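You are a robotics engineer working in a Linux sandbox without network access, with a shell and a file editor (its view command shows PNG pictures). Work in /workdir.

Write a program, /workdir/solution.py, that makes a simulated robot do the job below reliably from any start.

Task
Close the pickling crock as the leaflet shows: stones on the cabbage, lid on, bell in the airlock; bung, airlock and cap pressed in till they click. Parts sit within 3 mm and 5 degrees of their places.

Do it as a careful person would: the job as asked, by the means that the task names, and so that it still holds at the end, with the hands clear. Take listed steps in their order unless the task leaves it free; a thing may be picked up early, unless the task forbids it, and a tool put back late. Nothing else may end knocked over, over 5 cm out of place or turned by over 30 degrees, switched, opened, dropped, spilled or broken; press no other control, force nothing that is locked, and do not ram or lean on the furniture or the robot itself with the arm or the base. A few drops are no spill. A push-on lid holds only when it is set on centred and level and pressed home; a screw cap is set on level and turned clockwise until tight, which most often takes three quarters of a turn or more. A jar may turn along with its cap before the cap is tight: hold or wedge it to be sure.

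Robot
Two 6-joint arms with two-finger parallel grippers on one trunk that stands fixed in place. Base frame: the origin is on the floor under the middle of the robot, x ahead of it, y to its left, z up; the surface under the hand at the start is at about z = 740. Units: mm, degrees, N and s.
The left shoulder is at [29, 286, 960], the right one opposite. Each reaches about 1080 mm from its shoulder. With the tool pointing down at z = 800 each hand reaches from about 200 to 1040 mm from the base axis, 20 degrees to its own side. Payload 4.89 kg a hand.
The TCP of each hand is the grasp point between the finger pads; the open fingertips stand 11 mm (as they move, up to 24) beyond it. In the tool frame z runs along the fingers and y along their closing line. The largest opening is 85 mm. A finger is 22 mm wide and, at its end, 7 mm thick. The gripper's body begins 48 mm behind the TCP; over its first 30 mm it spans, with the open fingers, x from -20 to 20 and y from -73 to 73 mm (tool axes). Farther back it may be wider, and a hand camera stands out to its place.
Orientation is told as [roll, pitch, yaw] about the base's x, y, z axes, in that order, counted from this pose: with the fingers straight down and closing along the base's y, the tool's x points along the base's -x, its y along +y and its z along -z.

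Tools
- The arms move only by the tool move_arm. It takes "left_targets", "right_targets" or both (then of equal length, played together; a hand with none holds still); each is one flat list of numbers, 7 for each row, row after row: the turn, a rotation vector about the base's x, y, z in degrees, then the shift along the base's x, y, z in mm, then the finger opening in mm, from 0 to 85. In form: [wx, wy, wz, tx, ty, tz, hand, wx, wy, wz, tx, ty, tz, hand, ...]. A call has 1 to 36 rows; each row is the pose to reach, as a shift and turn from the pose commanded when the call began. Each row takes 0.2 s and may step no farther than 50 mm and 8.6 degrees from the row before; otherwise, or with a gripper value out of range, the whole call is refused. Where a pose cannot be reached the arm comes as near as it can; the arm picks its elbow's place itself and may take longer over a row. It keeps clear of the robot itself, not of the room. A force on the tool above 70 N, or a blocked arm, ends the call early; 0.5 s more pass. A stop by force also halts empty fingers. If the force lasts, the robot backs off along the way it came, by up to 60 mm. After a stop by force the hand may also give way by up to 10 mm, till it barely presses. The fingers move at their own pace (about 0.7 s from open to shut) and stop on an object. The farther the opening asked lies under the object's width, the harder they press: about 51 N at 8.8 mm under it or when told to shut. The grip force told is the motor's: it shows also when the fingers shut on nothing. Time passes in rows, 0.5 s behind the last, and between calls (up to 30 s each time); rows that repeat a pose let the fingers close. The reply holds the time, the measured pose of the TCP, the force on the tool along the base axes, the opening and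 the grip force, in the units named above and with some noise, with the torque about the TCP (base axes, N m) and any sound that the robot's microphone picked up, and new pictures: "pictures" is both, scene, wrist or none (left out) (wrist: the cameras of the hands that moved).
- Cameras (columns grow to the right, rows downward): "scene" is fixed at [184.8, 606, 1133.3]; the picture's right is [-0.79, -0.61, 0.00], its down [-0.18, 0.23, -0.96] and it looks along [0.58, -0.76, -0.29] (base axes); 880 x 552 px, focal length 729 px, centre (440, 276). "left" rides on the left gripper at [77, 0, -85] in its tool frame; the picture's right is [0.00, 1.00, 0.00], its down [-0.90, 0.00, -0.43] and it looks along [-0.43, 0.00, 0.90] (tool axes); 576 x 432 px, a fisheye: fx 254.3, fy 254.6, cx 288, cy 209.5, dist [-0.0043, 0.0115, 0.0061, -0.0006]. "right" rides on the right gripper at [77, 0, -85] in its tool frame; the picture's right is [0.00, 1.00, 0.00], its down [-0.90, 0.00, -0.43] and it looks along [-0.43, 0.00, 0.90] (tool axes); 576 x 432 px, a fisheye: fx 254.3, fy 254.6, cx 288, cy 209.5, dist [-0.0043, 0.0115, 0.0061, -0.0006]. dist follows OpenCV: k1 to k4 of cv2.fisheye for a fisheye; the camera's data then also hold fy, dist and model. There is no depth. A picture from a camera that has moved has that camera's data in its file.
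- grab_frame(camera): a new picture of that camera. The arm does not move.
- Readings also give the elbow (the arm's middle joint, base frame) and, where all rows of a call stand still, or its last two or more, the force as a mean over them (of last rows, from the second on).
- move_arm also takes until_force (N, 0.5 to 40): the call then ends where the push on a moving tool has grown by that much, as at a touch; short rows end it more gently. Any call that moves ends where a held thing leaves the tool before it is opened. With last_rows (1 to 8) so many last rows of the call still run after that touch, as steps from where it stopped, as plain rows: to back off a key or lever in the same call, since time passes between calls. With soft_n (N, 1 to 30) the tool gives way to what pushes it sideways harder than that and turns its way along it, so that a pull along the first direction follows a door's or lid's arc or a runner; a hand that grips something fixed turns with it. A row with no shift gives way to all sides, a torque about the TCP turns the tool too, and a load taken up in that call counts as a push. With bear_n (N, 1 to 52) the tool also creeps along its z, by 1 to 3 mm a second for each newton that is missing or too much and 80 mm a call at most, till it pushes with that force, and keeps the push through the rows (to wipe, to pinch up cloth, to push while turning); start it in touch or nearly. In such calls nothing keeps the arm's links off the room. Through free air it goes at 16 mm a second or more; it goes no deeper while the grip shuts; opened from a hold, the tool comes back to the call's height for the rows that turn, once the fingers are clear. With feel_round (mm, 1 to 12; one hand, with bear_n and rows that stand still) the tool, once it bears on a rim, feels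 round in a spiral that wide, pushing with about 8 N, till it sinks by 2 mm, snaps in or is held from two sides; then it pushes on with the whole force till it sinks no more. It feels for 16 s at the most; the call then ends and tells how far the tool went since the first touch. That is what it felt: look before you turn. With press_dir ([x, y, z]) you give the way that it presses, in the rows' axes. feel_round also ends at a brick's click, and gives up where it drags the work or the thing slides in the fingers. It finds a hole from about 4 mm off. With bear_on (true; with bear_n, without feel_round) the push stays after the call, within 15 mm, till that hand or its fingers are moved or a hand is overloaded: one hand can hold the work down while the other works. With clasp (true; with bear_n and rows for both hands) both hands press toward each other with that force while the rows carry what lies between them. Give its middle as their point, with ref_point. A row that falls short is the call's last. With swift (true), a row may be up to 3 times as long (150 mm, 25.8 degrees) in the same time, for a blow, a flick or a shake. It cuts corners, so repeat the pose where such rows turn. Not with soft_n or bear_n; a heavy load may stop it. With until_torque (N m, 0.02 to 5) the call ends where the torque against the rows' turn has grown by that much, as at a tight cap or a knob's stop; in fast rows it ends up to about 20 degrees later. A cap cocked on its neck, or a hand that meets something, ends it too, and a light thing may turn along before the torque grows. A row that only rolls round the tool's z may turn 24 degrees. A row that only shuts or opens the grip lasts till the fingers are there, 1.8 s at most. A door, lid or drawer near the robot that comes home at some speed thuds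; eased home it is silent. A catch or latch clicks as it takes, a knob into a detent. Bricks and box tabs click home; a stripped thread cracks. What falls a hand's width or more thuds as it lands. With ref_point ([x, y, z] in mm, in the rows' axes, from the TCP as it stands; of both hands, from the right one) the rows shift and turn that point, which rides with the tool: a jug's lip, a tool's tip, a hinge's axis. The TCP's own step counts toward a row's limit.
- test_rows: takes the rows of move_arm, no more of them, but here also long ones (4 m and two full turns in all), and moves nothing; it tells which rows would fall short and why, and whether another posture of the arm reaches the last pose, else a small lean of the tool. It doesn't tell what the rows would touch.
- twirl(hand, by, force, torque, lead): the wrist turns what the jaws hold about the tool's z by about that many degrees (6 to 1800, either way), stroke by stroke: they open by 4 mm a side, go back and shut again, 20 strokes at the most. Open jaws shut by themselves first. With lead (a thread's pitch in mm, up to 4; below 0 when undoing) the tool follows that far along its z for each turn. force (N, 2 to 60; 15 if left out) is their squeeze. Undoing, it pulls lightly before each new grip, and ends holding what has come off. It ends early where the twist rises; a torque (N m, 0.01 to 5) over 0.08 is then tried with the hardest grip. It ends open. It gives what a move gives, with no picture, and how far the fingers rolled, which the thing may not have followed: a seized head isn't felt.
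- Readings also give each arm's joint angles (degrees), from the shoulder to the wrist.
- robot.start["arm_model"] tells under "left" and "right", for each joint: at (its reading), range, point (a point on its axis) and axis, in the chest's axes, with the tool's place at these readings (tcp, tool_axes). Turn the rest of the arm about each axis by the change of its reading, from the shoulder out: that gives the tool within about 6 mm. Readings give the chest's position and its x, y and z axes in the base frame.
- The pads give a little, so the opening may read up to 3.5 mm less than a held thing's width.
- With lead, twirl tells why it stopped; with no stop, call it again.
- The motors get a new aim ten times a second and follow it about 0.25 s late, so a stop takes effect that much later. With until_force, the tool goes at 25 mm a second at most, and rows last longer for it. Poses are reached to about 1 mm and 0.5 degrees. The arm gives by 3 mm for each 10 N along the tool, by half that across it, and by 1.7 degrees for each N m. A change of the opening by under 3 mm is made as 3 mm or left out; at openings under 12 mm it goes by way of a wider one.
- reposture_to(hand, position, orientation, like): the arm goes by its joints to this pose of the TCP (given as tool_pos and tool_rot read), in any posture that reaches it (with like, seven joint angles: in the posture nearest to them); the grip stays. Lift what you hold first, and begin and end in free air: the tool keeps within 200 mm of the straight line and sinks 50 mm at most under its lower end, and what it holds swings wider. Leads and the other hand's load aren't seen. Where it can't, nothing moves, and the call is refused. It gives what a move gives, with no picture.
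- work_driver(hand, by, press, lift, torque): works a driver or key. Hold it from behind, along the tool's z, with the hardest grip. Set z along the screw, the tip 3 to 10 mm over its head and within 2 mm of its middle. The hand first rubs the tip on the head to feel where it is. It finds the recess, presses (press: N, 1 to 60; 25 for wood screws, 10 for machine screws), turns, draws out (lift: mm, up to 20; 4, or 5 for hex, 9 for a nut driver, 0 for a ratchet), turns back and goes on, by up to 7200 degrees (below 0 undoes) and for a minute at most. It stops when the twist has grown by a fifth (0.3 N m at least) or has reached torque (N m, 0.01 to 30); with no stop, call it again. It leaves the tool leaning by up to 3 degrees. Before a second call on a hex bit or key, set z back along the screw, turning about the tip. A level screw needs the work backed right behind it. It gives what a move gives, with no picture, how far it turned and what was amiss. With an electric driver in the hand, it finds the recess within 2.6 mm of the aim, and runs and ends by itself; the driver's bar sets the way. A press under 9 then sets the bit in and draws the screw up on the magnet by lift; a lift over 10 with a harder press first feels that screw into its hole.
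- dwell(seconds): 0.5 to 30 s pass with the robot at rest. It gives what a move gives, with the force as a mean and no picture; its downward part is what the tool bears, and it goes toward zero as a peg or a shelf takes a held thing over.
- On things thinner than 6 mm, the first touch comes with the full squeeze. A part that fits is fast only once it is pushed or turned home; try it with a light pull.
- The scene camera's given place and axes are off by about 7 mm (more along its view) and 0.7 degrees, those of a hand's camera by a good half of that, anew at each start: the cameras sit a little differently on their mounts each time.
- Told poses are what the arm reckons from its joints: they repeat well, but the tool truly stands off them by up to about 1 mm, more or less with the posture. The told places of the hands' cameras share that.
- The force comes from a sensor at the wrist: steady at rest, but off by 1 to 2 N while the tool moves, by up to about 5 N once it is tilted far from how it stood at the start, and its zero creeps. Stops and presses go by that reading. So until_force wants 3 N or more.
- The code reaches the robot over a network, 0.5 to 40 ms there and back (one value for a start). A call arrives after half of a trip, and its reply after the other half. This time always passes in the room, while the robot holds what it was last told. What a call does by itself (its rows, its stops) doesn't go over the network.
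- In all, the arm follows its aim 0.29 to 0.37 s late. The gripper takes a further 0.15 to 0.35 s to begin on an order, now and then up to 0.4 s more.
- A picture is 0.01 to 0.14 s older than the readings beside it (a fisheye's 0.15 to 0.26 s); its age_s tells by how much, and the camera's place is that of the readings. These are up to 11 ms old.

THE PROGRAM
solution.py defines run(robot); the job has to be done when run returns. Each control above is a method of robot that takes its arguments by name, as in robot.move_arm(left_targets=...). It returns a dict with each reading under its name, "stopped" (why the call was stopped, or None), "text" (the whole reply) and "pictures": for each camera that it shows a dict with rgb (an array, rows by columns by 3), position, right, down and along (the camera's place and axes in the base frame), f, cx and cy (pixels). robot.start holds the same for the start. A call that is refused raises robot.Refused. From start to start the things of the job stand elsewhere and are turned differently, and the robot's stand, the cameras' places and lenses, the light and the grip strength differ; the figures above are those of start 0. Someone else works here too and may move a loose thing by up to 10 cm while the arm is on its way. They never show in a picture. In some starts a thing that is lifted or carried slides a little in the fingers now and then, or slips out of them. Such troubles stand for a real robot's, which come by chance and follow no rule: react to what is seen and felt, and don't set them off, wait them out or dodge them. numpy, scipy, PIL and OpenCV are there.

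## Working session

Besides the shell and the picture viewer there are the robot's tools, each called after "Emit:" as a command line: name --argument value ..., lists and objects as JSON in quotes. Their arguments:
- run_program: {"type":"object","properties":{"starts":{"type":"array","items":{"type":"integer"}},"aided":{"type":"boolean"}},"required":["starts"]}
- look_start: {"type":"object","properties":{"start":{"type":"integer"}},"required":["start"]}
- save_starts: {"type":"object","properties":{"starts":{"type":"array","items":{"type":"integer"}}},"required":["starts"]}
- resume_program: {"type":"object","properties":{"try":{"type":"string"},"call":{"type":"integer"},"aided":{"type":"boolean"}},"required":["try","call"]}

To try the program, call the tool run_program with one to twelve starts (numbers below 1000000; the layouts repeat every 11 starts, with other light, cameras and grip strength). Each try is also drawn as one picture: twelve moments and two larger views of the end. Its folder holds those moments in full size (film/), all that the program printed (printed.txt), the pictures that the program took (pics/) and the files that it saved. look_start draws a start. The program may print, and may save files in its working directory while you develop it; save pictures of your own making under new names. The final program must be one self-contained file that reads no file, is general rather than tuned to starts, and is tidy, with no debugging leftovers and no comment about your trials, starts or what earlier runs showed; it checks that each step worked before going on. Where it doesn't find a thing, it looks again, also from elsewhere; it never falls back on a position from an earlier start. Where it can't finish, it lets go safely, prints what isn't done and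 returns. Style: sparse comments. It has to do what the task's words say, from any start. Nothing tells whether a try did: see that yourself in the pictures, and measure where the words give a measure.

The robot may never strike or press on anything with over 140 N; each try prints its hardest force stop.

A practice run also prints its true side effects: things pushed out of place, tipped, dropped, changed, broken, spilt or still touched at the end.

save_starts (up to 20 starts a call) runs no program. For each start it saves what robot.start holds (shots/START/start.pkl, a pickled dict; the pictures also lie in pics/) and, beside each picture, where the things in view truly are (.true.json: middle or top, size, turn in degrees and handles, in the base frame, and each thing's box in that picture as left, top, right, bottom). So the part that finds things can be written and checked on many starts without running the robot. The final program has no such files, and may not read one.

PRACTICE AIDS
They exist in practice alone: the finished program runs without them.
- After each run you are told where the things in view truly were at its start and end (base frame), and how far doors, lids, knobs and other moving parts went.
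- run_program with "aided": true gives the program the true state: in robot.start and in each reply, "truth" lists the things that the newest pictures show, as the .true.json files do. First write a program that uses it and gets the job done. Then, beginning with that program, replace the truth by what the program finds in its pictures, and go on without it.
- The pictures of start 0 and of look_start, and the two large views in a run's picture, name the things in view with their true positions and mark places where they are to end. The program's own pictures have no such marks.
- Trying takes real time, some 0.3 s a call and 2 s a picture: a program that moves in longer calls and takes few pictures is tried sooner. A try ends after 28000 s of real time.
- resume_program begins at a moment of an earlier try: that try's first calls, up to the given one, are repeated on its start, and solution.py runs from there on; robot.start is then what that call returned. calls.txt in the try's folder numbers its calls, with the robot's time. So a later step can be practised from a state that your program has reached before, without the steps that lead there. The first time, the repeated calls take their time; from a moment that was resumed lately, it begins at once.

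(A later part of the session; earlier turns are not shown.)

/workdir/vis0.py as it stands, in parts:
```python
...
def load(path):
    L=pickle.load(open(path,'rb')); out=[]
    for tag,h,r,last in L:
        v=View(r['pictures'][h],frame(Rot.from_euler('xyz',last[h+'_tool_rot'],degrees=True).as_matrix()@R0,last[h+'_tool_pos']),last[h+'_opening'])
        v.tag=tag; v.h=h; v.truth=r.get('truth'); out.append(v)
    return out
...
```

```bash
mkdir -p /workdir/src; cd /workdir/src; cat > a_shapes.py <<'EOF'
"""Closes the pickling crock: stones, lid, bung, airlock, bell and cap, in the leaflet's order.

Things are found by colour in the hand cameras and measured by fitting their outlines to the
pictures' edges. Poses are 4x4 matrices in the base frame; units are mm, degrees and N.
"""
from dataclasses import dataclass, field

import cv2
import numpy as np
from numpy.linalg import inv, norm
from scipy.spatial.transform import Rotation

TABLE = 740.0
UP = np.array([0.0, 0.0, 1.0])
FINGERS_DOWN = np.diag([-1.0, 1.0, -1.0])


class Retry(Exception):
    """A step went wrong in a way that a new look and a new try can mend."""


class GiveUp(Exception):
    """The job can't be finished."""


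# ---------------------------------------------------------------- geometry

def unit(v):
    return v / (norm(v, axis=-1, keepdims=True) + 1e-12)


def wrap(angle):
    return (angle + 180.0) % 360.0 - 180.0


def heading(v):
    return np.degrees(np.arctan2(v[1], v[0]))


def frame(axes=np.eye(3), origin=(0, 0, 0)):
    pose = np.eye(4)
    pose[:3, :3], pose[:3, 3] = axes, origin
    return pose


def shift(v):
    return frame(origin=v)


def raised(pose, dz):
    return shift(dz * UP) @ pose


def turn(rotvec, about=(0, 0, 0)):
    axes = Rotation.from_rotvec(np.array(rotvec, float), degrees=True).as_matrix()
    return frame(axes, about - axes @ np.array(about, float))


def spin(angle):
    return turn([0, 0, angle])


def apply(pose, points):
    return np.asarray(points, float) @ pose[:3, :3].T + pose[:3, 3]


def turn_between(a, b):
    return Rotation.from_matrix(b[:3, :3] @ a[:3, :3].T).as_rotvec(degrees=True)


def swing(a, b):
    """The least turn, as a rotation vector, that takes direction a to direction b."""
    axis = np.cross(a, b)
    return unit(axis) * np.degrees(np.arctan2(norm(axis), a @ b))


def tool_pose(position, angles):
    return frame(Rotation.from_euler('xyz', angles, degrees=True).as_matrix() @ FINGERS_DOWN, position)


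def tool_angles(pose):
    return Rotation.from_matrix(pose[:3, :3] @ FINGERS_DOWN).as_euler('xyz', degrees=True)


def aimed(point, in_tool, yaw, lean):
    """The tool pose that has a point at given tool coordinates; lean > 0 tips the fingers ahead."""
    return tool_pose(point, [0, -lean, yaw]) @ shift(-np.array(in_tool, float))


def ring(radius, z, count=48):
    a = np.arange(count) * 2 * np.pi / count
    return np.c_[radius * np.cos(a), radius * np.sin(a), np.full(count, float(z))]


def lathe(*profile):
    return np.vstack([ring(radius, z) for radius, z in profile])


def box(xs, ys, zs):
    return np.array([[x, y, z] for x in xs for y in ys for z in zs], float)


def half_disc(radius, cut, height):
    a = np.linspace(np.arcsin(cut / radius), np.pi - np.arcsin(cut / radius), 25)
    return np.vstack([np.c_[radius * np.cos(a), radius * np.sin(a), np.full(25, z)] for z in (0.0, height)])


# ---------------------------------------------------------------- colours

def redness(c):
    return 6 * (c[..., 0] - c[..., 1]) / (c.sum(-1) + 30)


def warmth(c):
    return 4 * (c[..., 0] - c[..., 2]) / (c.sum(-1) + 30)


def whiteness(c):
    return 2.5 * np.log(c.min(-1).clip(0) + 15)


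def darkness(c):
    return -2.5 * np.log(c.mean(-1).clip(0) + 15)


def hue_chroma(c):
    total = c.sum(-1) + 30
    red, yellow = (c[..., 0] - c[..., 1]) / total, (c[..., 1] - c[..., 2]) / total
    return np.degrees(np.arctan2(yellow, red)), np.hypot(red, yellow)


def within(x, low, high, soft):
    return np.clip(np.minimum(x - low, high - x) / soft + 1, 0, 1)


# ---------------------------------------------------------------- the things

@dataclass(eq=False)
class Kind:
    """A shape of convex parts; its origin is in the middle of its foot and z is its axis."""
    name: str
    parts: list
    tint: object                # grows across the outline, from outside in
    colours: list               # ranges of hue and chroma; none for a white thing
    face: float                 # height of the face that shows most from above
    holes: list = field(default_factory=list)
    round: bool = True
    lying: float = 0            # height of the axis when it lies on its side, if it can
    pinch: tuple = (0, 0, 0)    # where the pads hold it upright
    floor: float = 0            # the height on it that the fingertips stay above
    width: float = 0
    seat: float = 0             # height of its foot over the table in the closed crock
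    entry: float = 0            # height of the mouth that it goes into
    clicks: bool = False

    def __post_init__(self):
        self.points = np.vstack(self.parts)
        self.middle = (self.points.min(0) + self.points.max(0)) / 2
        self.height = self.points[:, 2].max()
        self.radius = norm((self.points - self.middle)[:, :2], axis=1).max()


CROCK = Kind('crock', [lathe((84, 2), (88, 104), (88, 113.5))], whiteness,
             [(72, 110, 0.05, 0.3), (8, 28, 0.11, 0.26)], 114,
             holes=[[(76.5, 113), (78.3, 115)]])
HOLDER = Kind('holder', [box((-35, 35), (-35, 35), (0, 28))], redness, [(22, 40, 0.1, 0.24)], 26,
              holes=[[(6, 28)]], round=False)
STONE = Kind('stone', [half_disc(72.4, 2.8, 16), box((-18, 18), (26, 38.5), (16, 33.5))], redness,
             [(6, 29, 0.09, 0.26)], 15, round=False,
             pinch=(0, 32.3, 27), floor=17, width=14, seat=68, entry=115)
LID = Kind('lid', [lathe((88.3, 8.3), (88.3, 18.3)), lathe((23, 18), (23, 38)), lathe((72, 0), (74, 8))],
           warmth, [(42, 66, 0.09, 0.24)], 18, holes=[[(12.4, 36.5), (14, 38)]],
           pinch=(0, 0, 30), floor=19, width=46, seat=107, entry=115)
BUNG = Kind('bung', [lathe((17, 14.5), (17, 25)), lathe((9.8, 0), (12, 14))], redness,
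            [(16, 42, 0.19, 0.5)], 23, holes=[[(4.9, 23.3), (6.7, 25)]],
            pinch=(0, 0, 21), floor=14, width=34, seat=131, entry=145, clicks=True)
AIRLOCK = Kind('airlock', [lathe((17.9, 22), (17.9, 84)), lathe((3, 0), (4.5, 4), (4.5, 22))], whiteness,
               [], 70, lying=18, pinch=(0, 0, 66), floor=55, width=36, seat=134, entry=156, clicks=True)
BELL = Kind('bell', [lathe((12.2, 0), (12.2, 49), (9.7, 52))], whiteness, [], 46, lying=12,
            pinch=(0, 0, 46), floor=38.5, width=24, seat=160, entry=218)
CAP = Kind('cap', [lathe((20.7, 0), (21.6, 9), (21.6, 12))], redness, [(-10, 10, 0.24, 0.8)], 10,
           pinch=(0, 0, 8), floor=0, width=43, seat=210, entry=218, clicks=True)
LID_TOP = LID.seat + LID.face


@dataclass(eq=False)
class Thing:
    kind: Kind
    pose: np.ndarray = None
    done: bool = False

    @property
    def middle(self):
        return apply(self.pose, self.kind.middle)

    @property
    def parts(self):
        return [apply(self.pose, part) for part in self.kind.parts]

    @property
    def foot(self):
        return apply(self.pose, self.kind.points)[:, 2].min()

    @property
    def top(self):
        return apply(self.pose, self.kind.points)[:, 2].max()

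    @property
    def tilt(self):
        return np.degrees(np.arccos(np.clip(self.pose[2, 2], -1, 1)))


def resting(kind, tilt, place, yaw=0):
    """The pose, upright (tilt 0), lying (90) or upside down (180), with its middle over a place."""
    pose = spin(yaw) @ turn([0, tilt, 0]) @ shift(-kind.middle)
    return shift(place) @ raised(pose, -apply(pose, kind.points)[:, 2].min())


# ---------------------------------------------------------------- the hand

CAMERA_MOUNT = frame(np.array([[0, 1, 0], [-0.902, 0, -0.4317], [-0.4317, 0, 0.902]]).T, [77, 0, -85])
PAD_HALF = 11.0


def fingertip(opening):
    """How far the fingertips stand beyond the TCP."""
    return np.sqrt(57.5 ** 2 - (opening / 2 - 5.7) ** 2) - 33


def hand_boxes(opening):
    """Fingers, links and body as the low and high corners of boxes in the tool frame."""
    tip, half = fingertip(opening), opening / 2
    finger = [(PAD_HALF, half, half + 8, tip - 38, tip), (PAD_HALF, half, half + 15, tip - 38, tip - 14),
              (14, half, half + 22, tip - 40, tip - 28), (18, half + 2, half + 33, tip - 58, tip - 38),
              (20, half / 2 + 5, max(half + 33, 66), -95, tip - 56)]
    boxes = [[[-x, min(s * a, s * b), back], [x, max(s * a, s * b), front]]
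             for s in (1, -1) for x, a, b, back, front in finger]
    return np.array(boxes + [[[-30, -38, -140], [30, 38, -62]]])


def hand_points(opening):
    """A cloud that fills the hand with its camera and its cable box."""
    extras = [[[40, -22, -125], [100, 22, -68]], [[-58, -40, -200], [45, 40, -85]]]
    clouds = []
    for low, high in list(hand_boxes(opening)) + extras:
        step = 8 if high[2] > -40 else 16
        clouds.append(box(*[np.linspace(a, b, int((b - a) / step) + 2) for a, b in zip(low, high)]))
    return np.vstack(clouds)

EOF
cat > b_vision.py <<'EOF'

# ---------------------------------------------------------------- seeing

class View:
    """A picture of a hand's fisheye camera."""

    def __init__(self, arm, picture):
        self.arm, self.tool, self.opening = arm, arm.tool, arm.opening
        self.raw = cv2.GaussianBlur(np.asarray(picture['rgb'], np.float32), (0, 0), 0.7)
        self.focal = np.array([picture['f'], picture['fy']])
        self.centre = np.array([picture['cx'], picture['cy']])
        self.dist = picture['dist']

    @property
    def pose(self):
        return self.tool @ self.arm.mount

    @property
    def eye(self):
        return self.pose[:3, 3]

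    def project(self, points):
        pose, k = self.pose, self.dist
        q = (points - pose[:3, 3]) @ pose[:3, :3]
        r = np.hypot(q[..., 0], q[..., 1]) + 1e-9
        angle = np.arctan2(r, q[..., 2])
        a2 = angle * angle
        scale = angle * (1 + a2 * (k[0] + a2 * (k[1] + a2 * (k[2] + a2 * k[3])))) / r
        return q[..., :2] * scale[..., None] * self.focal + self.centre

    def colours(self, pixels, how=cv2.INTER_LINEAR):
        pixels = pixels.astype(np.float32)
        return cv2.remap(self.raw, pixels[..., 0], pixels[..., 1], how) * self.arm.balance

    def sees(self, points, margin=1.5):
        """Which points lie in the picture and aren't behind the hand."""
        pixels = self.project(points)
        inside = (norm(pixels - self.centre, axis=1) < 272) & (pixels[:, 1] > 4) & (pixels[:, 1] < len(self.raw) - 5)
        eye, boxes = self.arm.mount[:3, 3], hand_boxes(self.opening)
        ray = (apply(inv(self.tool), points) - eye)[:, None] + 1e-9
        a, b = (boxes[:, 0] - margin - eye) / ray, (boxes[:, 1] + margin - eye) / ray
        enter, leave = np.minimum(a, b).max(-1), np.maximum(a, b).min(-1)
        return inside & ~((enter < leave) & (enter < 1) & (leave > 0)).any(1)


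def cone(vertices, eye):
    """The outline of a convex body as seen from the eye: its corners and its sides' outward normals."""
    rays = vertices - eye
    ahead = unit(unit(rays).mean(0))
    across = unit(np.cross(ahead, [0.31, 0.93, 0.17]))
    flat = rays @ np.c_[across, np.cross(ahead, across)] / np.maximum(rays @ ahead, 1)[:, None]
    corners = vertices[cv2.convexHull((100 * flat).astype(np.float32), returnPoints=False)[:, 0]]
    normals = unit(np.cross(np.roll(corners, -1, 0) - corners, corners - eye))
    return corners, normals * np.sign((normals * (corners - corners.mean(0))).sum())


def beyond(points, eye, normals):
    """How far points lie outside a cone of sight."""
    return ((points - eye) @ normals.T).max(1)


def trace(bodies, eye, step, common=False):
    """Points and outward normals on the outline of the bodies' union, or of their common part."""
    cones = [cone(body, eye) for body in bodies]
    points, normals = [], []
    for i, (corners, sides) in enumerate(cones):
        edges = np.roll(corners, -1, 0) - corners
        run = np.r_[0, np.cumsum(norm(edges, axis=1))]
        at = np.arange(step / 2, run[-1], step)
        k = np.searchsorted(run, at) - 1
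        spots = corners[k] + edges[k] * ((at - run[k]) / np.diff(run)[k])[:, None]
        keep = np.ones(len(spots), bool)
        for _, other in cones[:i] + cones[i + 1:]:
            keep &= beyond(spots, eye, other) < 0 if common else beyond(spots, eye, other) > 0.8
        points.append(spots[keep])
        normals.append(sides[k][keep])
    return np.vstack(points), np.vstack(normals)


def nearest_edges(view, points, normals, tint, reach):
    """For each outline point: the offset of the picture's edge (px), its strength, and px per mm."""
    pixels = view.project(points)
    slopes = np.stack([view.project(points + 0.1 * axis) - pixels for axis in np.eye(3)], -1) / 0.1
    tangent = np.einsum('nij,nj->ni', slopes, np.cross(normals, unit(points - view.eye)))
    outward = unit(tangent[:, ::-1] * [1, -1])
    outward *= np.sign(np.einsum('ni,nij,nj->n', outward, slopes, normals))[:, None]
    steps = np.arange(-reach - 2, reach + 2.01, 0.5)
    profile = view.colours(pixels[:, None] + steps[:, None] * outward[:, None], cv2.INTER_CUBIC)
    change = norm(profile[:, 4:-2] - profile[:, 2:-4], axis=-1)
    level = tint(profile)
    strength = change * np.clip(level[:, :-6] - level[:, 6:], 0, 1)
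    peak = (change[:, 1:-1] >= change[:, :-2]) & (change[:, 1:-1] >= change[:, 2:])
    strength, steps = strength[:, 1:-1] * peak, steps[4:-4]
    row, k = np.arange(len(points)), (np.sqrt(strength) * (1 - 0.6 * (steps / reach) ** 2)).argmax(1)
    a, b, c = change[row, k], change[row, k + 1], change[row, k + 2]
    offset = steps[k] + 0.25 * np.clip((a - c) / (a - 2 * b + c - 1e-6), -1, 1)
    return offset, strength[row, k], np.einsum('ni,nij->nj', outward, slopes)


def match(view, thing, reach, blockers=()):
    """Points on the thing's visible outlines, their offsets, weights and image gradients."""
    kind, eye = thing.kind, view.eye
    step = np.clip(kind.radius / 10, 1.8, 5)
    outlines = [(*trace(thing.parts, eye, step), kind.tint)]
    for rings in kind.holes:
        if thing.pose[:3, 2] @ unit(eye - apply(thing.pose, [0, 0, rings[0][1]])) > 0.3:
            discs = [apply(thing.pose, ring(*each)) for each in rings]
            outlines.append((*trace(discs, eye, np.clip(rings[0][0] / 5, 1.8, 4), common=True), darkness))
    shades = [cone(part, eye)[1] for other in blockers for part in other.parts
              if norm(other.middle - eye) < norm(thing.middle - eye)]
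    found = [(np.zeros((0, 3)), np.zeros(0), np.zeros(0), np.zeros((0, 3)))]
    for points, normals, tint in outlines:
        keep = view.sees(points)
        for shade in shades:
            keep &= beyond(points, eye, shade) > 4
        if keep.any():
            offset, strength, gradient = nearest_edges(view, points[keep], normals[keep], tint, reach)
            found.append((points[keep], offset, np.clip(strength / 2 - 0.2, 0, 1), gradient))
    return [np.concatenate(column) for column in zip(*found)]


def robust(offset, weight, reach):
    return weight / (1 + (offset / max(reach / 4, 0.6)) ** 2) ** 2


def motion_rows(points, gradient, centre, axes):
    """How the edges move with shifts along and turns (degrees) about the axes through a centre."""
    return np.c_[gradient @ axes, np.radians(np.cross(points - centre, gradient) @ axes)]


def agreement(thing, views, blockers=()):
    """The share of the thing's visible outline that the pictures bear out."""
    found = [match(view, thing, 2.5, blockers) for view in views]
    good = sum((weight * (abs(offset) < 1.3)).sum() for _, offset, weight, _ in found)
    return good / max(sum(len(offset) for _, offset, _, _ in found), 30)


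def fit(thing, views, spread, reach=8.0, axes=np.eye(3), centre=None, blockers=()):
    """The thing moved onto the pictures' edges, and their agreement.

    spread tells how far it may well be off: three shifts and three turns, along and about the axes.
    """
    fitted = Thing(thing.kind, thing.pose)
    centre = thing.middle if centre is None else centre
    stiffness = np.diag(1 / np.maximum(spread, 1e-3) ** 2)
    total = np.zeros(6)
    for span in np.geomspace(reach, 2.5, 6).tolist() + [2.5]:
        normal, right = stiffness.copy(), -stiffness @ total
        for view in views:
            points, offset, weight, gradient = match(view, fitted, span, blockers)
            rows = motion_rows(points, gradient, centre + axes @ total[:3], axes)
            weighted = rows.T * robust(offset, weight, span) / max(span / 2.5, 1)
            normal += weighted @ rows
            right += weighted @ offset
        total += np.linalg.solve(normal, right)
        fitted.pose = shift(axes @ total[:3]) @ turn(axes @ total[3:], centre) @ thing.pose
    return fitted, agreement(fitted, views, blockers)


def sliding(thing):
    """The spread of a thing that rests on a level surface."""
    turns = not thing.kind.round or 45 < thing.tilt < 135
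    return np.array([20, 20, 0, 0, 0, 20 * turns])


def calibrate(arm, views, things):
    """Refines where the camera sits on the hand, along with the places of the things it saw."""
    stiffness = 1 / np.r_[[5.0] * 3, [0.7] * 3, np.tile([30.0] * 3, len(things))] ** 2
    total = np.zeros(len(stiffness))
    for reach in (18, 14, 10, 7, 5, 4, 3, 2.5, 2.5, 2.5):
        normal, right = np.diag(stiffness), -stiffness * total
        for view in views:
            for i, thing in enumerate(things):
                points, offset, weight, gradient = match(view, thing, reach)
                if (weight * (abs(offset) < reach / 2)).sum() < 0.45 * len(offset) and reach < 8:
                    continue
                rows = np.zeros((len(points), len(total)))
                rows[:, :6] = -motion_rows(points, gradient, view.eye, view.pose[:3, :3])
                rows[:, 6 + 3 * i:9 + 3 * i] = motion_rows(points, gradient, thing.middle, np.eye(3))[:, [0, 1, 5]]
                weighted = rows.T * robust(offset, weight, reach)
                normal += weighted @ rows
                right += weighted @ offset
        step = np.linalg.solve(normal, right)
        total += step
        arm.mount = arm.mount @ shift(step[:3]) @ turn(step[3:6])
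        for thing, (x, y, yaw) in zip(things, step[6:].reshape(-1, 3)):
            thing.pose = shift([x, y, 0]) @ turn([0, 0, yaw], thing.middle) @ thing.pose


class Plan:
    """A grid over the work area, as seen from above."""
    CELL = 2.5
    CORNER = np.array([100.0, -1000.0])
    SHAPE = (480, 800)

    @classmethod
    def cells(cls, points):
        return np.clip(np.rint((points[..., :2] - cls.CORNER) / cls.CELL).astype(int), 0, np.array(cls.SHAPE) - 1)

    @classmethod
    def points(cls, z, stride=1):
        index = np.stack(np.meshgrid(*[np.arange(0, n, stride) for n in cls.SHAPE], indexing='ij'), -1)
        return np.dstack([cls.CORNER + (index + (stride - 1) / 2) * cls.CELL, np.full(index.shape[:2], z)])

    @classmethod
    def enlarge(cls, coarse):
        return cv2.resize(coarse.astype(np.float32), cls.SHAPE[::-1], interpolation=cv2.INTER_LINEAR)

    @staticmethod
    def disc(radius):
        size = 2 * int(round(radius / Plan.CELL)) + 1
        return cv2.getStructuringElement(cv2.MORPH_ELLIPSE, (size, size))


def from_above(view, z):
    """The picture laid on a level plane, and how well it shows each cell."""
    coarse = Plan.points(z, 4)
    pixels = Plan.enlarge(view.project(coarse))
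    seen = view.sees(coarse.reshape(-1, 3), 4).reshape(coarse.shape[:2])
    distance = norm(coarse - view.eye, axis=-1)
    weight = seen * (distance < 850) * (np.clip(view.eye[2] - z, 0, None) / distance) ** 3 * (400 / distance) ** 2
    return view.colours(pixels), Plan.enlarge(weight)


def table_colour(views):
    samples = []
    for view in views:
        picture, weight = from_above(view, TABLE)
        samples.append(picture[::4, ::4][weight[::4, ::4] > 0.4 * weight.max()])
    return np.median(np.vstack(samples), 0)


def likeness(kind, picture):
    """How much each cell has the kind's colour; with no kind, that of the bare table."""
    hue, chroma = hue_chroma(picture)
    if kind and kind.colours:
        return np.max([within(hue, a, b, 7) * within(chroma, c, d, 0.04) for a, b, c, d in kind.colours], 0)
    if kind is None:
        return within(chroma, 0, 0.045, 0.03) * within(picture.mean(-1), 40, 225, 25)
    light = picture.min(-1).clip(0, 255)
    around = Plan.enlarge(cv2.medianBlur(light[2::4, 2::4].astype(np.uint8), 11))
    return np.clip(np.log((light + 15) / (around + 15)) / 0.2, 0, 1) * within(chroma, 0, 0.08, 0.04)


def evidence(kind, views, z):
    total, weights = np.zeros(Plan.SHAPE, np.float32), np.full(Plan.SHAPE, 0.003, np.float32)
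    for view in views:
        picture, weight = from_above(view, z)
        total += weight * likeness(kind, picture)
        weights += weight
    return total / weights


def footprint(kind, pose):
    """Kernels that average over a thing's plan and over a band around it."""
    size = int(norm(kind.points - kind.middle, axis=1).max() / Plan.CELL) + 8
    mask = np.zeros((2 * size + 1, 2 * size + 1), np.uint8)
    for part in [ring(76, 0)] if kind is CROCK else kind.parts:
        cells = np.rint(apply(pose, part)[:, 1::-1] / Plan.CELL + size).astype(np.int32)
        cv2.fillConvexPoly(mask, cv2.convexHull(cells), 1)
    band = cv2.dilate(mask, Plan.disc(16)) - cv2.dilate(mask, Plan.disc(4))
    return [(kernel / kernel.sum()).astype(np.float32) for kernel in (mask, band)]


def guesses(kind, views, tilt, level, allowed, count):
    """The resting poses whose plans best fit the colours, each with its score."""
    height = {0: kind.face, 90: kind.lying, 180: 0.7 * kind.height}[tilt]
    colour = evidence(kind, views, TABLE + level + height)
    yaws = [0] if kind.round and tilt != 90 else np.arange(0, 360, 15)
    best, best_yaw = np.full(Plan.SHAPE, -1, np.float32), np.zeros(Plan.SHAPE)
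    for yaw in yaws:
        inside, band = footprint(kind, resting(kind, tilt, [0, 0, 0], yaw))
        score = cv2.filter2D(colour, -1, inside - 0.8 * band)
        best_yaw[score > best] = yaw
        best = np.maximum(best, score)
    best *= allowed
    found = []
    while len(found) < count and best.max() > 0.2:
        i, j = np.unravel_index(best.argmax(), Plan.SHAPE)
        place = np.r_[Plan.CORNER + Plan.CELL * np.array([i, j]), TABLE + level]
        found.append((Thing(kind, resting(kind, tilt, place, best_yaw[i, j])), best[i, j]))
        cv2.circle(best, (int(j), int(i)), int(max(kind.radius, 30) / Plan.CELL), 0, -1)
    return found


def best_views(thing, views, count):
    def worth(view):
        return view.sees(apply(thing.pose, thing.kind.points)).mean() ** 3 / norm(thing.middle - view.eye)
    return sorted(views, key=worth, reverse=True)[:count]


def search(kind, views, rests, others):
    """The likeliest thing of a kind in the pictures, given its rests (tilt, level, allowed cells)."""
    best, best_score = None, 0.0
    tall = [other for other in others if other.kind is CROCK]
    for tilt, level, allowed in rests:
        for guess, colour in guesses(kind, views, tilt, level, allowed, 3):
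            chosen = best_views(guess, views, 2)
            for yaw in (0, 180) if tilt == 90 else (0,):
                start = Thing(kind, turn([0, 0, yaw], guess.middle) @ guess.pose)
                reach = np.clip(2500 / norm(start.middle - chosen[0].eye), 6, 16)
                thing, agree = fit(start, chosen, sliding(start), reach, blockers=() if level else tall)
                score = agree + 0.3 * colour - 0.06 * (tilt == 180)
                if agree > 0.5 and score > best_score:
                    best, best_score = thing, score
    return best, best_score

EOF
cat > c_arm.py <<'EOF'

# ---------------------------------------------------------------- moving

class Heights:
    """How high the things stand over each cell, grown by margins."""

    def __init__(self, things):
        self.maps = {0: np.full(Plan.SHAPE, TABLE, np.float32)}
        for part in sorted((part for thing in things for part in thing.parts), key=lambda p: p[:, 2].max()):
            cells = Plan.cells(part)[:, ::-1].astype(np.int32)
            cv2.fillConvexPoly(self.maps[0], cv2.convexHull(cells), float(part[:, 2].max()))

    def gap(self, points, margin):
        """The least height of points over whatever stands within a margin of them."""
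        if margin not in self.maps:
            self.maps[margin] = cv2.dilate(self.maps[0], Plan.disc(margin))
        i, j = Plan.cells(points).T
        return (points[:, 2] - self.maps[margin][i, j]).min()


class Arm:
    def __init__(self, robot, name, readings):
        self.robot, self.name, self.readings = robot, name, readings
        self.mount, self.balance = CAMERA_MOUNT, np.ones(3, np.float32)
        self.grip = self.opening
        self.load = self.hold = None
        self.heard = ''
        model = readings['arm_model'][name]
        joints = np.array(model['point']) + readings['chest position']
        across, ahead = np.array(model['axis'][1]), np.array(model['axis'][5])
        self.base = joints[0]
        self.length = sum(norm(np.cross(joints[b] - joints[a], across)) for a, b in ((1, 3), (3, 4)))
        self.offset = (joints[5] - joints[0]) @ across
        self.wrist = abs((joints[6] - joints[5]) @ ahead)
        self.stem = (np.array(model['tcp']) - model['point'][5]) @ np.array(model['tool_axes'][2])
        self.side = np.sign(self.base[1])
        self.home = tool_pose([self.base[0] + 430, self.base[1] + 60 * self.side, TABLE + 320], [0, 0, 0])

    def read(self, what):
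        return self.readings[f'{self.name}_{what}']

    @property
    def tool(self):
        return tool_pose(self.read('tool_pos'), self.read('tool_rot'))

    @property
    def opening(self):
        return float(self.read('opening'))

    @property
    def force(self):
        return np.array(self.read('contact_force'))

    def bearing(self, point):
        return heading(point[:2] - self.base[:2])

    def posture(self, pose):
        """How strained a tool pose is, and points under the wrist and forearm; None out of reach."""
        along = pose[:3, 2]
        wrist = pose[:3, 3] - self.stem * along
        out = wrist - self.base
        if norm(out[:2]) < 260:
            return None
        azimuth = np.arctan2(out[1], out[0]) - np.arcsin(self.offset / norm(out[:2]))
        across = np.array([-np.sin(azimuth), np.cos(azimuth), 0])
        ahead = unit(np.cross(along, across))
        knuckle = wrist - self.wrist * ahead
        forearm = knuckle - self.offset * across
        slack = self.length - norm(forearm - self.base)
        roll = abs(np.degrees(np.arctan2(-pose[:3, 1] @ ahead, -pose[:3, 0] @ ahead)))
        if not 8 < slack < 520 or roll > 165 or abs(along @ across) > 0.88:
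            return None
        strain = max(0, 45 - slack) / 15 + (roll / 90) ** 2 + 2 * (along @ across) ** 2
        links = np.array([wrist, knuckle, (knuckle + forearm) / 2, forearm])
        return strain, (links[:, None] + np.vstack([ring(62, -30, 10), ring(30, -62, 6)])).reshape(-1, 3)

    def in_reach(self, pose):
        """The pose, drawn toward the middle of the arm's range as far as needed."""
        inward = unit((self.base - pose[:3, 3]) * [1, 1, 0])
        if norm((self.base - pose[:3, 3])[:2]) < 550:
            inward = -inward
        for distance in range(0, 300, 8):
            if self.posture(shift(distance * inward) @ pose):
                return shift(distance * inward) @ pose
        return pose

    def body(self, pose, cloud):
        posture = self.posture(pose)
        return np.vstack([apply(pose, cloud), posture[1]]) if posture else apply(pose, cloud)

    def command(self, rows, **options):
        rows = [float(x) for row in rows for x in (*row, self.grip)]
        self.readings = self.robot.move_arm(**{f'{self.name}_targets': rows}, **options)
        self.heard += str(self.readings.get('heard') or '')
        if self.load:
            self.load.pose = self.tool @ self.hold
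        return self.readings['stopped']

    def follow(self, poses, **options):
        """Moves through poses that lie a row apart, and tells why it stopped, if it did."""
        while poses:
            start, rows = self.tool, []
            for pose in poses[:34]:
                rotation = turn_between(start, pose)
                if norm(rotation) > 150:
                    break
                rows.append(np.r_[rotation, (pose - start)[:3, 3]])
            poses = poses[len(rows):]
            stopped = self.command(rows + rows[-1:], **options)
            if stopped:
                return stopped
        return None

    def straight(self, goal, step=20.0, **options):
        start = self.tool
        way, rotation = (goal - start)[:3, 3], turn_between(start, goal)
        count = int(max(norm(way) / step, norm(rotation) / 6)) + 1
        return self.follow([shift(way * s) @ turn(rotation * s, start[:3, 3]) @ start
                            for s in np.arange(1, count + 1) / count], **options)

    def nudge(self, way):
        return self.command([np.r_[0, 0, 0, way]] * 3)

    def set_grip(self, opening):
        self.grip = float(np.clip(opening, 0, 85))
        self.command([np.zeros(6)] * 3)

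    def travel(self, goal, heights):
        """Goes to a pose over everything on the way; a load stays low where it can."""
        cloud = hand_points(max(self.opening, self.grip))
        if self.load:
            cloud = np.vstack([cloud, apply(self.hold, self.load.kind.points)])
        ends = []
        for pose in (self.tool, goal):
            angles, bearing = tool_angles(pose), self.bearing(pose[:3, 3]) + 10 * self.side
            ends.append(np.r_[pose[:3, 3], angles[:2], bearing + wrap(angles[2] - bearing)])
        span = ends[1] - ends[0]
        count = int(max(norm(span[:2]) / 20, norm(span[3:]) / 6)) + 2
        way = np.linspace(ends[0], ends[1], count)
        clear, level = (18, 30) if self.load else (25, 75)
        for spot in way:
            for _ in range(2):
                body = self.body(tool_pose(spot[:3], spot[3:]), cloud)
                need = spot[2] + max(clear - heights.gap(body, 35), TABLE + level - body[:, 2].min())
                spot[2] = need if self.load else max(need, spot[2])
                spot[:3] = self.in_reach(tool_pose(spot[:3], spot[3:]))[:3, 3]
        apart = abs(np.arange(count)[:, None] - np.arange(count)) * max(norm(span[:2]) / count, 5)
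        way[:, 2] = (np.r_[ends[0][2], way[1:-1, 2], ends[1][2]].clip(way[:, 2]) - 1.5 * apart).max(1)
        way = np.vstack([ends[0], way, ends[1]])
        steps = np.diff(way, axis=0)
        pace = np.maximum(norm(steps[:, :3], axis=1) / (32 if self.load else 44), norm(steps[:, 3:], axis=1) / 6.5)
        run = np.r_[0, np.cumsum(pace + 1e-6)]
        speeds = np.ones(int(np.ceil(run[-1])) + 1)
        speeds[[0, -1]] = 0.5
        marks = np.cumsum(speeds) / speeds.sum() * run[-1]
        rows = np.array([np.interp(marks, run, column) for column in way.T]).T
        return self.follow([tool_pose(row[:3], row[3:]) for row in rows])

    def lower(self, depth, force, aside=(0, 0), slow=7.0):
        """Goes down till a touch, slowly over the last part; tells whether it touched."""
        fast = max(depth - slow, 0)
        marks = np.r_[np.linspace(0, fast, int(np.ceil(fast / 3.5)) + 1)[1:], np.arange(fast + 1, depth + 1, 1.0)]
        start = self.tool
        return self.follow([shift([*aside, -z]) @ start for z in marks], until_force=force)

    def look(self):
        return View(self, self.robot.grab_frame(camera=self.name)['pictures'][self.name])

EOF
cat > d_job.py <<'EOF'

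# ---------------------------------------------------------------- choosing grasps

@dataclass
class Move:
    """An arm takes a thing, holding it at a pose in the tool frame, and brings it to a goal."""
    cost: float
    arm: Arm
    hold: np.ndarray
    opening: float
    goal: np.ndarray = None
    final: bool = True


def grasps(thing, arm):
    """Ways to pinch a thing: its pose in the tool frame, the width held and a cost."""
    kind, axis = thing.kind, thing.pose[:3, 2]
    if thing.tilt < 45 or thing.tilt > 135:
        upright = thing.tilt < 45
        point = apply(thing.pose, kind.pinch)
        level = turn(swing(axis, UP if upright else -UP), point) @ thing.pose
        depth = kind.pinch[2] - kind.floor if upright else kind.height - kind.pinch[2]
        leans = (0, 8, 16, 24, 32) if kind is not AIRLOCK else (0, 15, 30)
        if kind.round:
            ways = [(arm.bearing(point) + yaw, kind.width, 0) for yaw in range(-150, 151, 15)]
        else:
            along = heading(level[:3, 0])
            ways = [(along + yaw, 38 if yaw % 180 else kind.width, 3 * (yaw % 180 > 0)) for yaw in (0, 90, 180, 270)]
    else:
        point = apply(thing.pose, [0, 0, 52 if kind is AIRLOCK else 0.6 * kind.height])
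        level = turn(swing(axis, unit(axis * [1, 1, 0])), point) @ thing.pose
        depth, leans = kind.lying, (-55, -48, -40, -30, -15, 0, 15, 30, 38)
        ways = [(heading(axis) + yaw, kind.width, 0) for yaw in (0, 180)]
    for yaw, width, cost in ways:
        for lean in leans:
            aside = np.clip(lean / 5, -4, 4)
            sin, cos = abs(np.sin(np.radians(lean))), np.cos(np.radians(lean))
            past = min((depth - 1.8 - (PAD_HALF - abs(aside)) * sin) / cos, 14)
            tool = aimed(point, [aside, 0, fingertip(width) - past], yaw, lean)
            yield inv(tool) @ level, width, cost + (lean / 22) ** 2 * (thing.tilt < 45)


def stance_cost(arm, tool, cloud, heights, rise):
    """The cost of a hand's pose for reach and for room; None where it can't be taken."""
    low, high = arm.posture(tool), arm.posture(raised(tool, rise))
    if not low or not high:
        return None
    body = np.vstack([apply(tool, cloud), low[1]])
    if heights.gap(body, 3) < 0.5 or low[1][:, 2].min() < TABLE + 25:
        return None
    return max(low[0], high[0]) + 4 * (heights.gap(body, 10) < 0.5) + 1.5 * (heights.gap(body, 22) < 0.5)


def hover_rise(thing, tool, opening):
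    """How far over its grasp the hand stands to look, the fingertips clear of the thing."""
    return thing.top + 14 - apply(tool, hand_points(opening))[:, 2].min()


def pickups(thing, arms, heights):
    moves = []
    for arm in arms:
        for hold, width, cost in grasps(thing, arm):
            tool = thing.pose @ inv(hold)
            for play, extra in ((22, 0), (11, 1.5)):
                stance = stance_cost(arm, tool, hand_points(width + play), heights, 50)
                if stance is not None:
                    moves.append(Move(cost + extra + stance, arm, hold, width + play))
                    break
    return sorted(moves, key=lambda move: move.cost)


def cheapest(picks, goals, heights, rise):
    """The cheapest pairing of a pickup with a goal; goals are (pose, cost)."""
    best = None
    for pick in picks:
        if best and pick.cost >= best.cost:
            break
        cloud = hand_points(pick.opening)
        for goal, extra in goals:
            tool = goal @ inv(pick.hold)
            if tool[2, 2] > -0.5:
                continue
            stance = stance_cost(pick.arm, tool, cloud, heights, rise)
            if stance is None:
                continue
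            cost = pick.cost + extra + stance + 2 * (1 + tool[2, 2]) + 3 * (tool[2, 0] > 0.3) * (extra == 0)
            if not best or cost < best.cost:
                best = Move(cost, pick.arm, pick.hold, pick.opening, goal)
    return best


# ---------------------------------------------------------------- the job

class Job:
    def __init__(self, robot):
        self.arms = [Arm(robot, name, robot.start) for name in ('left', 'right')]
        self.crock, self.holder, self.lid = Thing(CROCK), Thing(HOLDER), Thing(LID)
        self.stones = [Thing(STONE), Thing(STONE)]
        self.steps = self.stones + [self.lid] + [Thing(kind) for kind in (BUNG, AIRLOCK, BELL, CAP)]
        self.things = [self.crock, self.lid] + self.stones + [self.holder] + self.steps[3:]
        self.table = np.ones(Plan.SHAPE, np.float32)
        self.bare = np.zeros(Plan.SHAPE, np.float32)

    def others(self, *left_out):
        return [thing for thing in self.things if thing.pose is not None and thing not in left_out]

    def go(self, arm, goal, *ignored):
        for other in self.arms:
            if other is not arm and norm((other.tool - other.home)[:3, 3]) > 30 and self.in_the_way(other, goal):
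                self.go(other, other.home)
        if arm.travel(goal, Heights(self.others(arm.load, *ignored))):
            raise Retry('the way was cut short: ' + str(arm.readings['stopped']))

    @staticmethod
    def in_the_way(arm, goal):
        return (arm.tool[1, 3] - goal[1, 3]) * arm.side < 620

    # ------------------------------------------------------------ finding

    def overview(self, nearer=False):
        """Pictures of the whole table from both hands."""
        spots = [(640, 130, 15), (560, -160, 15), (760, -30, 22)]
        if nearer:
            spots = [(x, y, 10) for y, xs in ((230, (540, 780)), (-20, (800, 560)), (-290, (560, 780))) for x in xs]
        views = []
        for arm in self.arms:
            for x, y, lean in spots:
                place = [arm.base[0] + x - 40, arm.base[1] + (y - 110 * (arm.side > 0)) * arm.side, TABLE + 330]
                self.go(arm, arm.in_reach(tool_pose(place, [0, -lean, 0])))
                views.append(arm.look())
            if arm is self.arms[0]:
                self.go(arm, arm.home)
        return views

    def map_table(self, views):
        """Keeps which cells are bare table, and which belong to the table at all."""
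        self.bare = evidence(None, views, TABLE)
        grey = cv2.morphologyEx((self.bare > 0.5).astype(np.uint8), cv2.MORPH_OPEN, Plan.disc(40))
        outline = max(cv2.findContours(grey, cv2.RETR_EXTERNAL, cv2.CHAIN_APPROX_SIMPLE)[0], key=cv2.contourArea)
        self.table = cv2.fillConvexPoly(np.zeros(Plan.SHAPE, np.float32), cv2.convexHull(outline), 1)

    def rests(self, thing, fallen):
        """Where and how a thing can rest: tilt, level and the cells allowed."""
        kind, free = thing.kind, self.table.copy()
        for other in self.others(thing):
            if other.foot < TABLE + 10:
                for part in other.parts:
                    cv2.fillConvexPoly(free, cv2.convexHull(Plan.cells(part)[:, ::-1].astype(np.int32)), 0)
        tilts = [90] if kind is AIRLOCK else [0]
        if fallen and kind not in (CROCK, HOLDER):
            tilts = [0, 180] + [90] * (kind.lying > 0)
        rests = [(tilt, 0, free) for tilt in tilts if (kind, tilt) != (AIRLOCK, 0)]

        def around(other, radius):
            return norm(Plan.points(0)[..., :2] - other.middle[:2], axis=-1) < radius
        if kind is AIRLOCK and self.holder.pose is not None:
            rests.append((0, HOLDER.height - 22, around(self.holder, 12)))
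        if fallen and kind in (STONE, LID):
            rests.append((0, kind.seat, around(self.crock, 60)))
        elif fallen and kind.seat:
            rests += [(tilt, LID_TOP, around(self.crock, 88)) for tilt in tilts]
            rests.append((0, kind.seat, around(self.crock, 10)))
        return rests

    def identify(self, thing, views, fallen=False):
        found, _ = search(thing.kind, views, self.rests(thing, fallen), self.others(thing))
        if found:
            thing.pose = found.pose
        return found is not None

    def survey(self):
        views = self.overview()
        for arm in self.arms:
            colour = table_colour([view for view in views if view.arm is arm])
            arm.balance = (colour.mean() / colour).astype(np.float32)
        self.map_table(views)
        for thing in self.things[:5]:
            self.identify(thing, views)
        for arm in reversed(self.arms):
            self.calibrate(arm, [view for view in views if view.arm is arm])
        for thing in self.things:
            thing.pose = None
        for thing in self.things:
            self.identify(thing, views)
        for thing in self.things:
            if thing.pose is None and thing is not self.holder:
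                self.relocate(thing)

    def calibrate(self, arm, wide_views):
        """Looks at one thing from several sides to learn where the camera sits."""
        marks = [thing for thing in self.others() if thing.kind in (LID, STONE, HOLDER)]
        marks.sort(key=lambda thing: norm((thing.middle - arm.base)[:2]) - 120 * (thing.kind is LID))
        for mark in marks[:3]:
            views = []
            for yaw, lean, distance in ((-60, 0, 130), (0, 28, 130), (60, 0, 130), (0, 0, 210)):
                pose = aimed(mark.middle, [10, 0, distance], arm.bearing(mark.middle) + yaw, lean)
                pose = arm.in_reach(raised(pose, max(0, 25 - Heights(self.others()).gap(arm.body(pose, hand_points(85)), 35))))
                self.go(arm, pose)
                views.append(arm.look())
            arm.mount = CAMERA_MOUNT
            near = [Thing(thing.kind, thing.pose) for thing in marks if norm(thing.middle - mark.middle) < 450]
            calibrate(arm, views + wide_views, near)
            closest = min(near, key=lambda thing: norm(thing.middle - mark.middle))
            if min(agreement(closest, [view]) for view in views) > 0.6:
                return
        raise GiveUp(f'the {arm.name} camera could not be calibrated')

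    def relocate(self, thing):
        """Finds a thing again: near where it was, then all over the table."""
        if thing.pose is not None:
            place = np.r_[thing.middle[:2], TABLE + 30]
            arm = min(self.arms, key=lambda arm: norm((arm.tool[:3, 3] - place)[:2]))
            views = []
            for yaw, lean in ((-30, 0), (30, 12)):
                arm.grip = 85.0
                self.go(arm, arm.in_reach(aimed(place, [25, 0, 270], arm.bearing(place) + yaw, lean)))
                views.append(arm.look())
            if self.identify(thing, views, fallen=True):
                return
        for nearer in (False, True):
            if self.identify(thing, self.overview(nearer), fallen=True):
                return
        raise GiveUp(f'the {thing.kind.name} was not found')

    def refresh(self, thing, view, reach=10.0, blockers=()):
        """Measures a resting thing anew; False if it isn't where it was."""
        fitted, agree = fit(thing, [view], sliding(thing), reach, blockers=blockers)
        if agree > 0.5:
            thing.pose = fitted.pose
        return agree > 0.5

    def base(self):
        return self.lid if self.lid.done else self.crock

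    def refresh_base(self, view):
        """Measures the crock, by its lid once that is on; what is built on it goes along."""
        base = self.base()
        before = base.pose[:3, 3].copy()
        if not self.refresh(base, view, blockers=[view.arm.load] if view.arm.load else ()):
            return False
        self.carry_along(base, before)
        return True

    def carry_along(self, base, before):
        moved = shift(base.pose[:3, 3] - before)
        for thing in self.others(base):
            if thing.done or thing is self.crock:
                thing.pose = moved @ thing.pose

    # ------------------------------------------------------------ planning

    def seats(self, thing):
        """The poses that a thing may have in the closed crock."""
        place = shift(np.r_[self.base().pose[:2, 3], TABLE + thing.kind.seat])
        first = [stone for stone in self.stones if stone.done]
        if thing.kind is STONE and first:
            return [place @ spin(heading(first[0].pose[:3, 0]) + 180)]
        return [place @ spin(yaw) for yaw in range(0, 360, 15)]

    def heights_for(self, thing):
        """What the hand has to keep clear of as it takes a thing and as it fits it."""
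        built = [other for other in self.others() if other.done or other is self.crock]
        under = built if thing.foot > TABLE + 40 and thing.kind in (STONE, LID) else []
        fitted = built if thing.kind in (STONE, BELL) else [other for other in built if other.kind in (AIRLOCK, BELL)]
        return Heights(self.others(thing, *under)), Heights(self.others(thing, *fitted))

    def spots(self, thing, heights):
        """Bare places on the table that both arms reach, the handiest first."""
        room = (self.bare > 0.6) & (heights.maps[0] <= TABLE) & (self.table > 0)
        room = cv2.morphologyEx(room.astype(np.uint8), cv2.MORPH_CLOSE, Plan.disc(5))
        room = cv2.distanceTransform(room, cv2.DIST_L2, 3)[2::4, 2::4] * Plan.CELL - thing.kind.radius
        places = Plan.points(TABLE, 4)
        far = np.max([norm((places - arm.base)[..., :2], axis=-1) for arm in self.arms], 0)
        worth = np.minimum(room, 110) - 0.6 * np.maximum(far - 700, 0) - 0.05 * norm(places - thing.middle, axis=-1)
        worth[(room < 25) | (far > 880)] = -np.inf
        spots = []
        while len(spots) < 3 and np.isfinite(worth.max()):
            spots.append(places[np.unravel_index(worth.argmax(), worth.shape)])
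            worth[norm(places - spots[-1], axis=-1) < 90] = -np.inf
        return spots

    def plan(self, thing):
        """The next move: straight into the crock, or else to a handier place on the table."""
        kind = thing.kind
        around, over = self.heights_for(thing)
        seats = [(seat, 0) for seat in self.seats(thing)]
        if kind is BELL:
            seats = [(raised(seat, 18), 0) for seat, _ in seats]
        rise = kind.entry - (seats[0][0][2, 3] - TABLE) + 22
        picks = pickups(thing, self.arms, around)
        direct = cheapest(picks, seats, over, rise) if kind is not BELL or thing.tilt < 45 else None
        if direct and direct.cost < 6:
            return direct
        tilt = 90 if kind is AIRLOCK and thing.tilt > 45 else 0
        stops = []
        for spot in self.spots(thing, around):
            onward = None
            for yaw in range(0, 360, 30):
                stop = Thing(kind, resting(kind, tilt, spot, yaw))
                if not (onward and kind.round and tilt == 0):
                    onward = cheapest(pickups(stop, self.arms, around), seats, over, rise)
                if onward:
                    stops.append((stop.pose, onward.cost + 3))
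        relay = cheapest(picks, stops, around, 50)
        if relay and (not direct or relay.cost < direct.cost):
            relay.final = False
            return relay
        if not direct:
            raise GiveUp(f'no way to take the {kind.name} as it lies')
        return direct

    # ------------------------------------------------------------ handling

    def pick(self, thing, move):
        arm, kind = move.arm, thing.kind
        arm.grip = move.opening

        def grasp():
            return thing.pose @ inv(move.hold)
        rise = hover_rise(thing, grasp(), move.opening)
        self.go(arm, raised(grasp(), rise))
        if not self.refresh(thing, arm.look(), 14):
            raise Retry(f'the {kind.name} is not where it was')
        if norm((grasp() - arm.tool)[:2, 3]) > 2.5 or norm(turn_between(arm.tool, grasp())) > 2:
            arm.straight(raised(grasp(), rise))
        if arm.straight(grasp(), 4.5, until_force=6):
            raise Retry(f'the fingers met something on the way to the {kind.name}')
        if not self.refresh(thing, arm.look()):
            raise Retry(f'the {kind.name} is not between the fingers')
        if norm((grasp() - arm.tool)[:3, 3]) > 1.2 or norm(turn_between(arm.tool, grasp())) > 1.5:
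            arm.straight(grasp(), 3, until_force=6)
        arm.set_grip(0)
        if arm.opening < 6:
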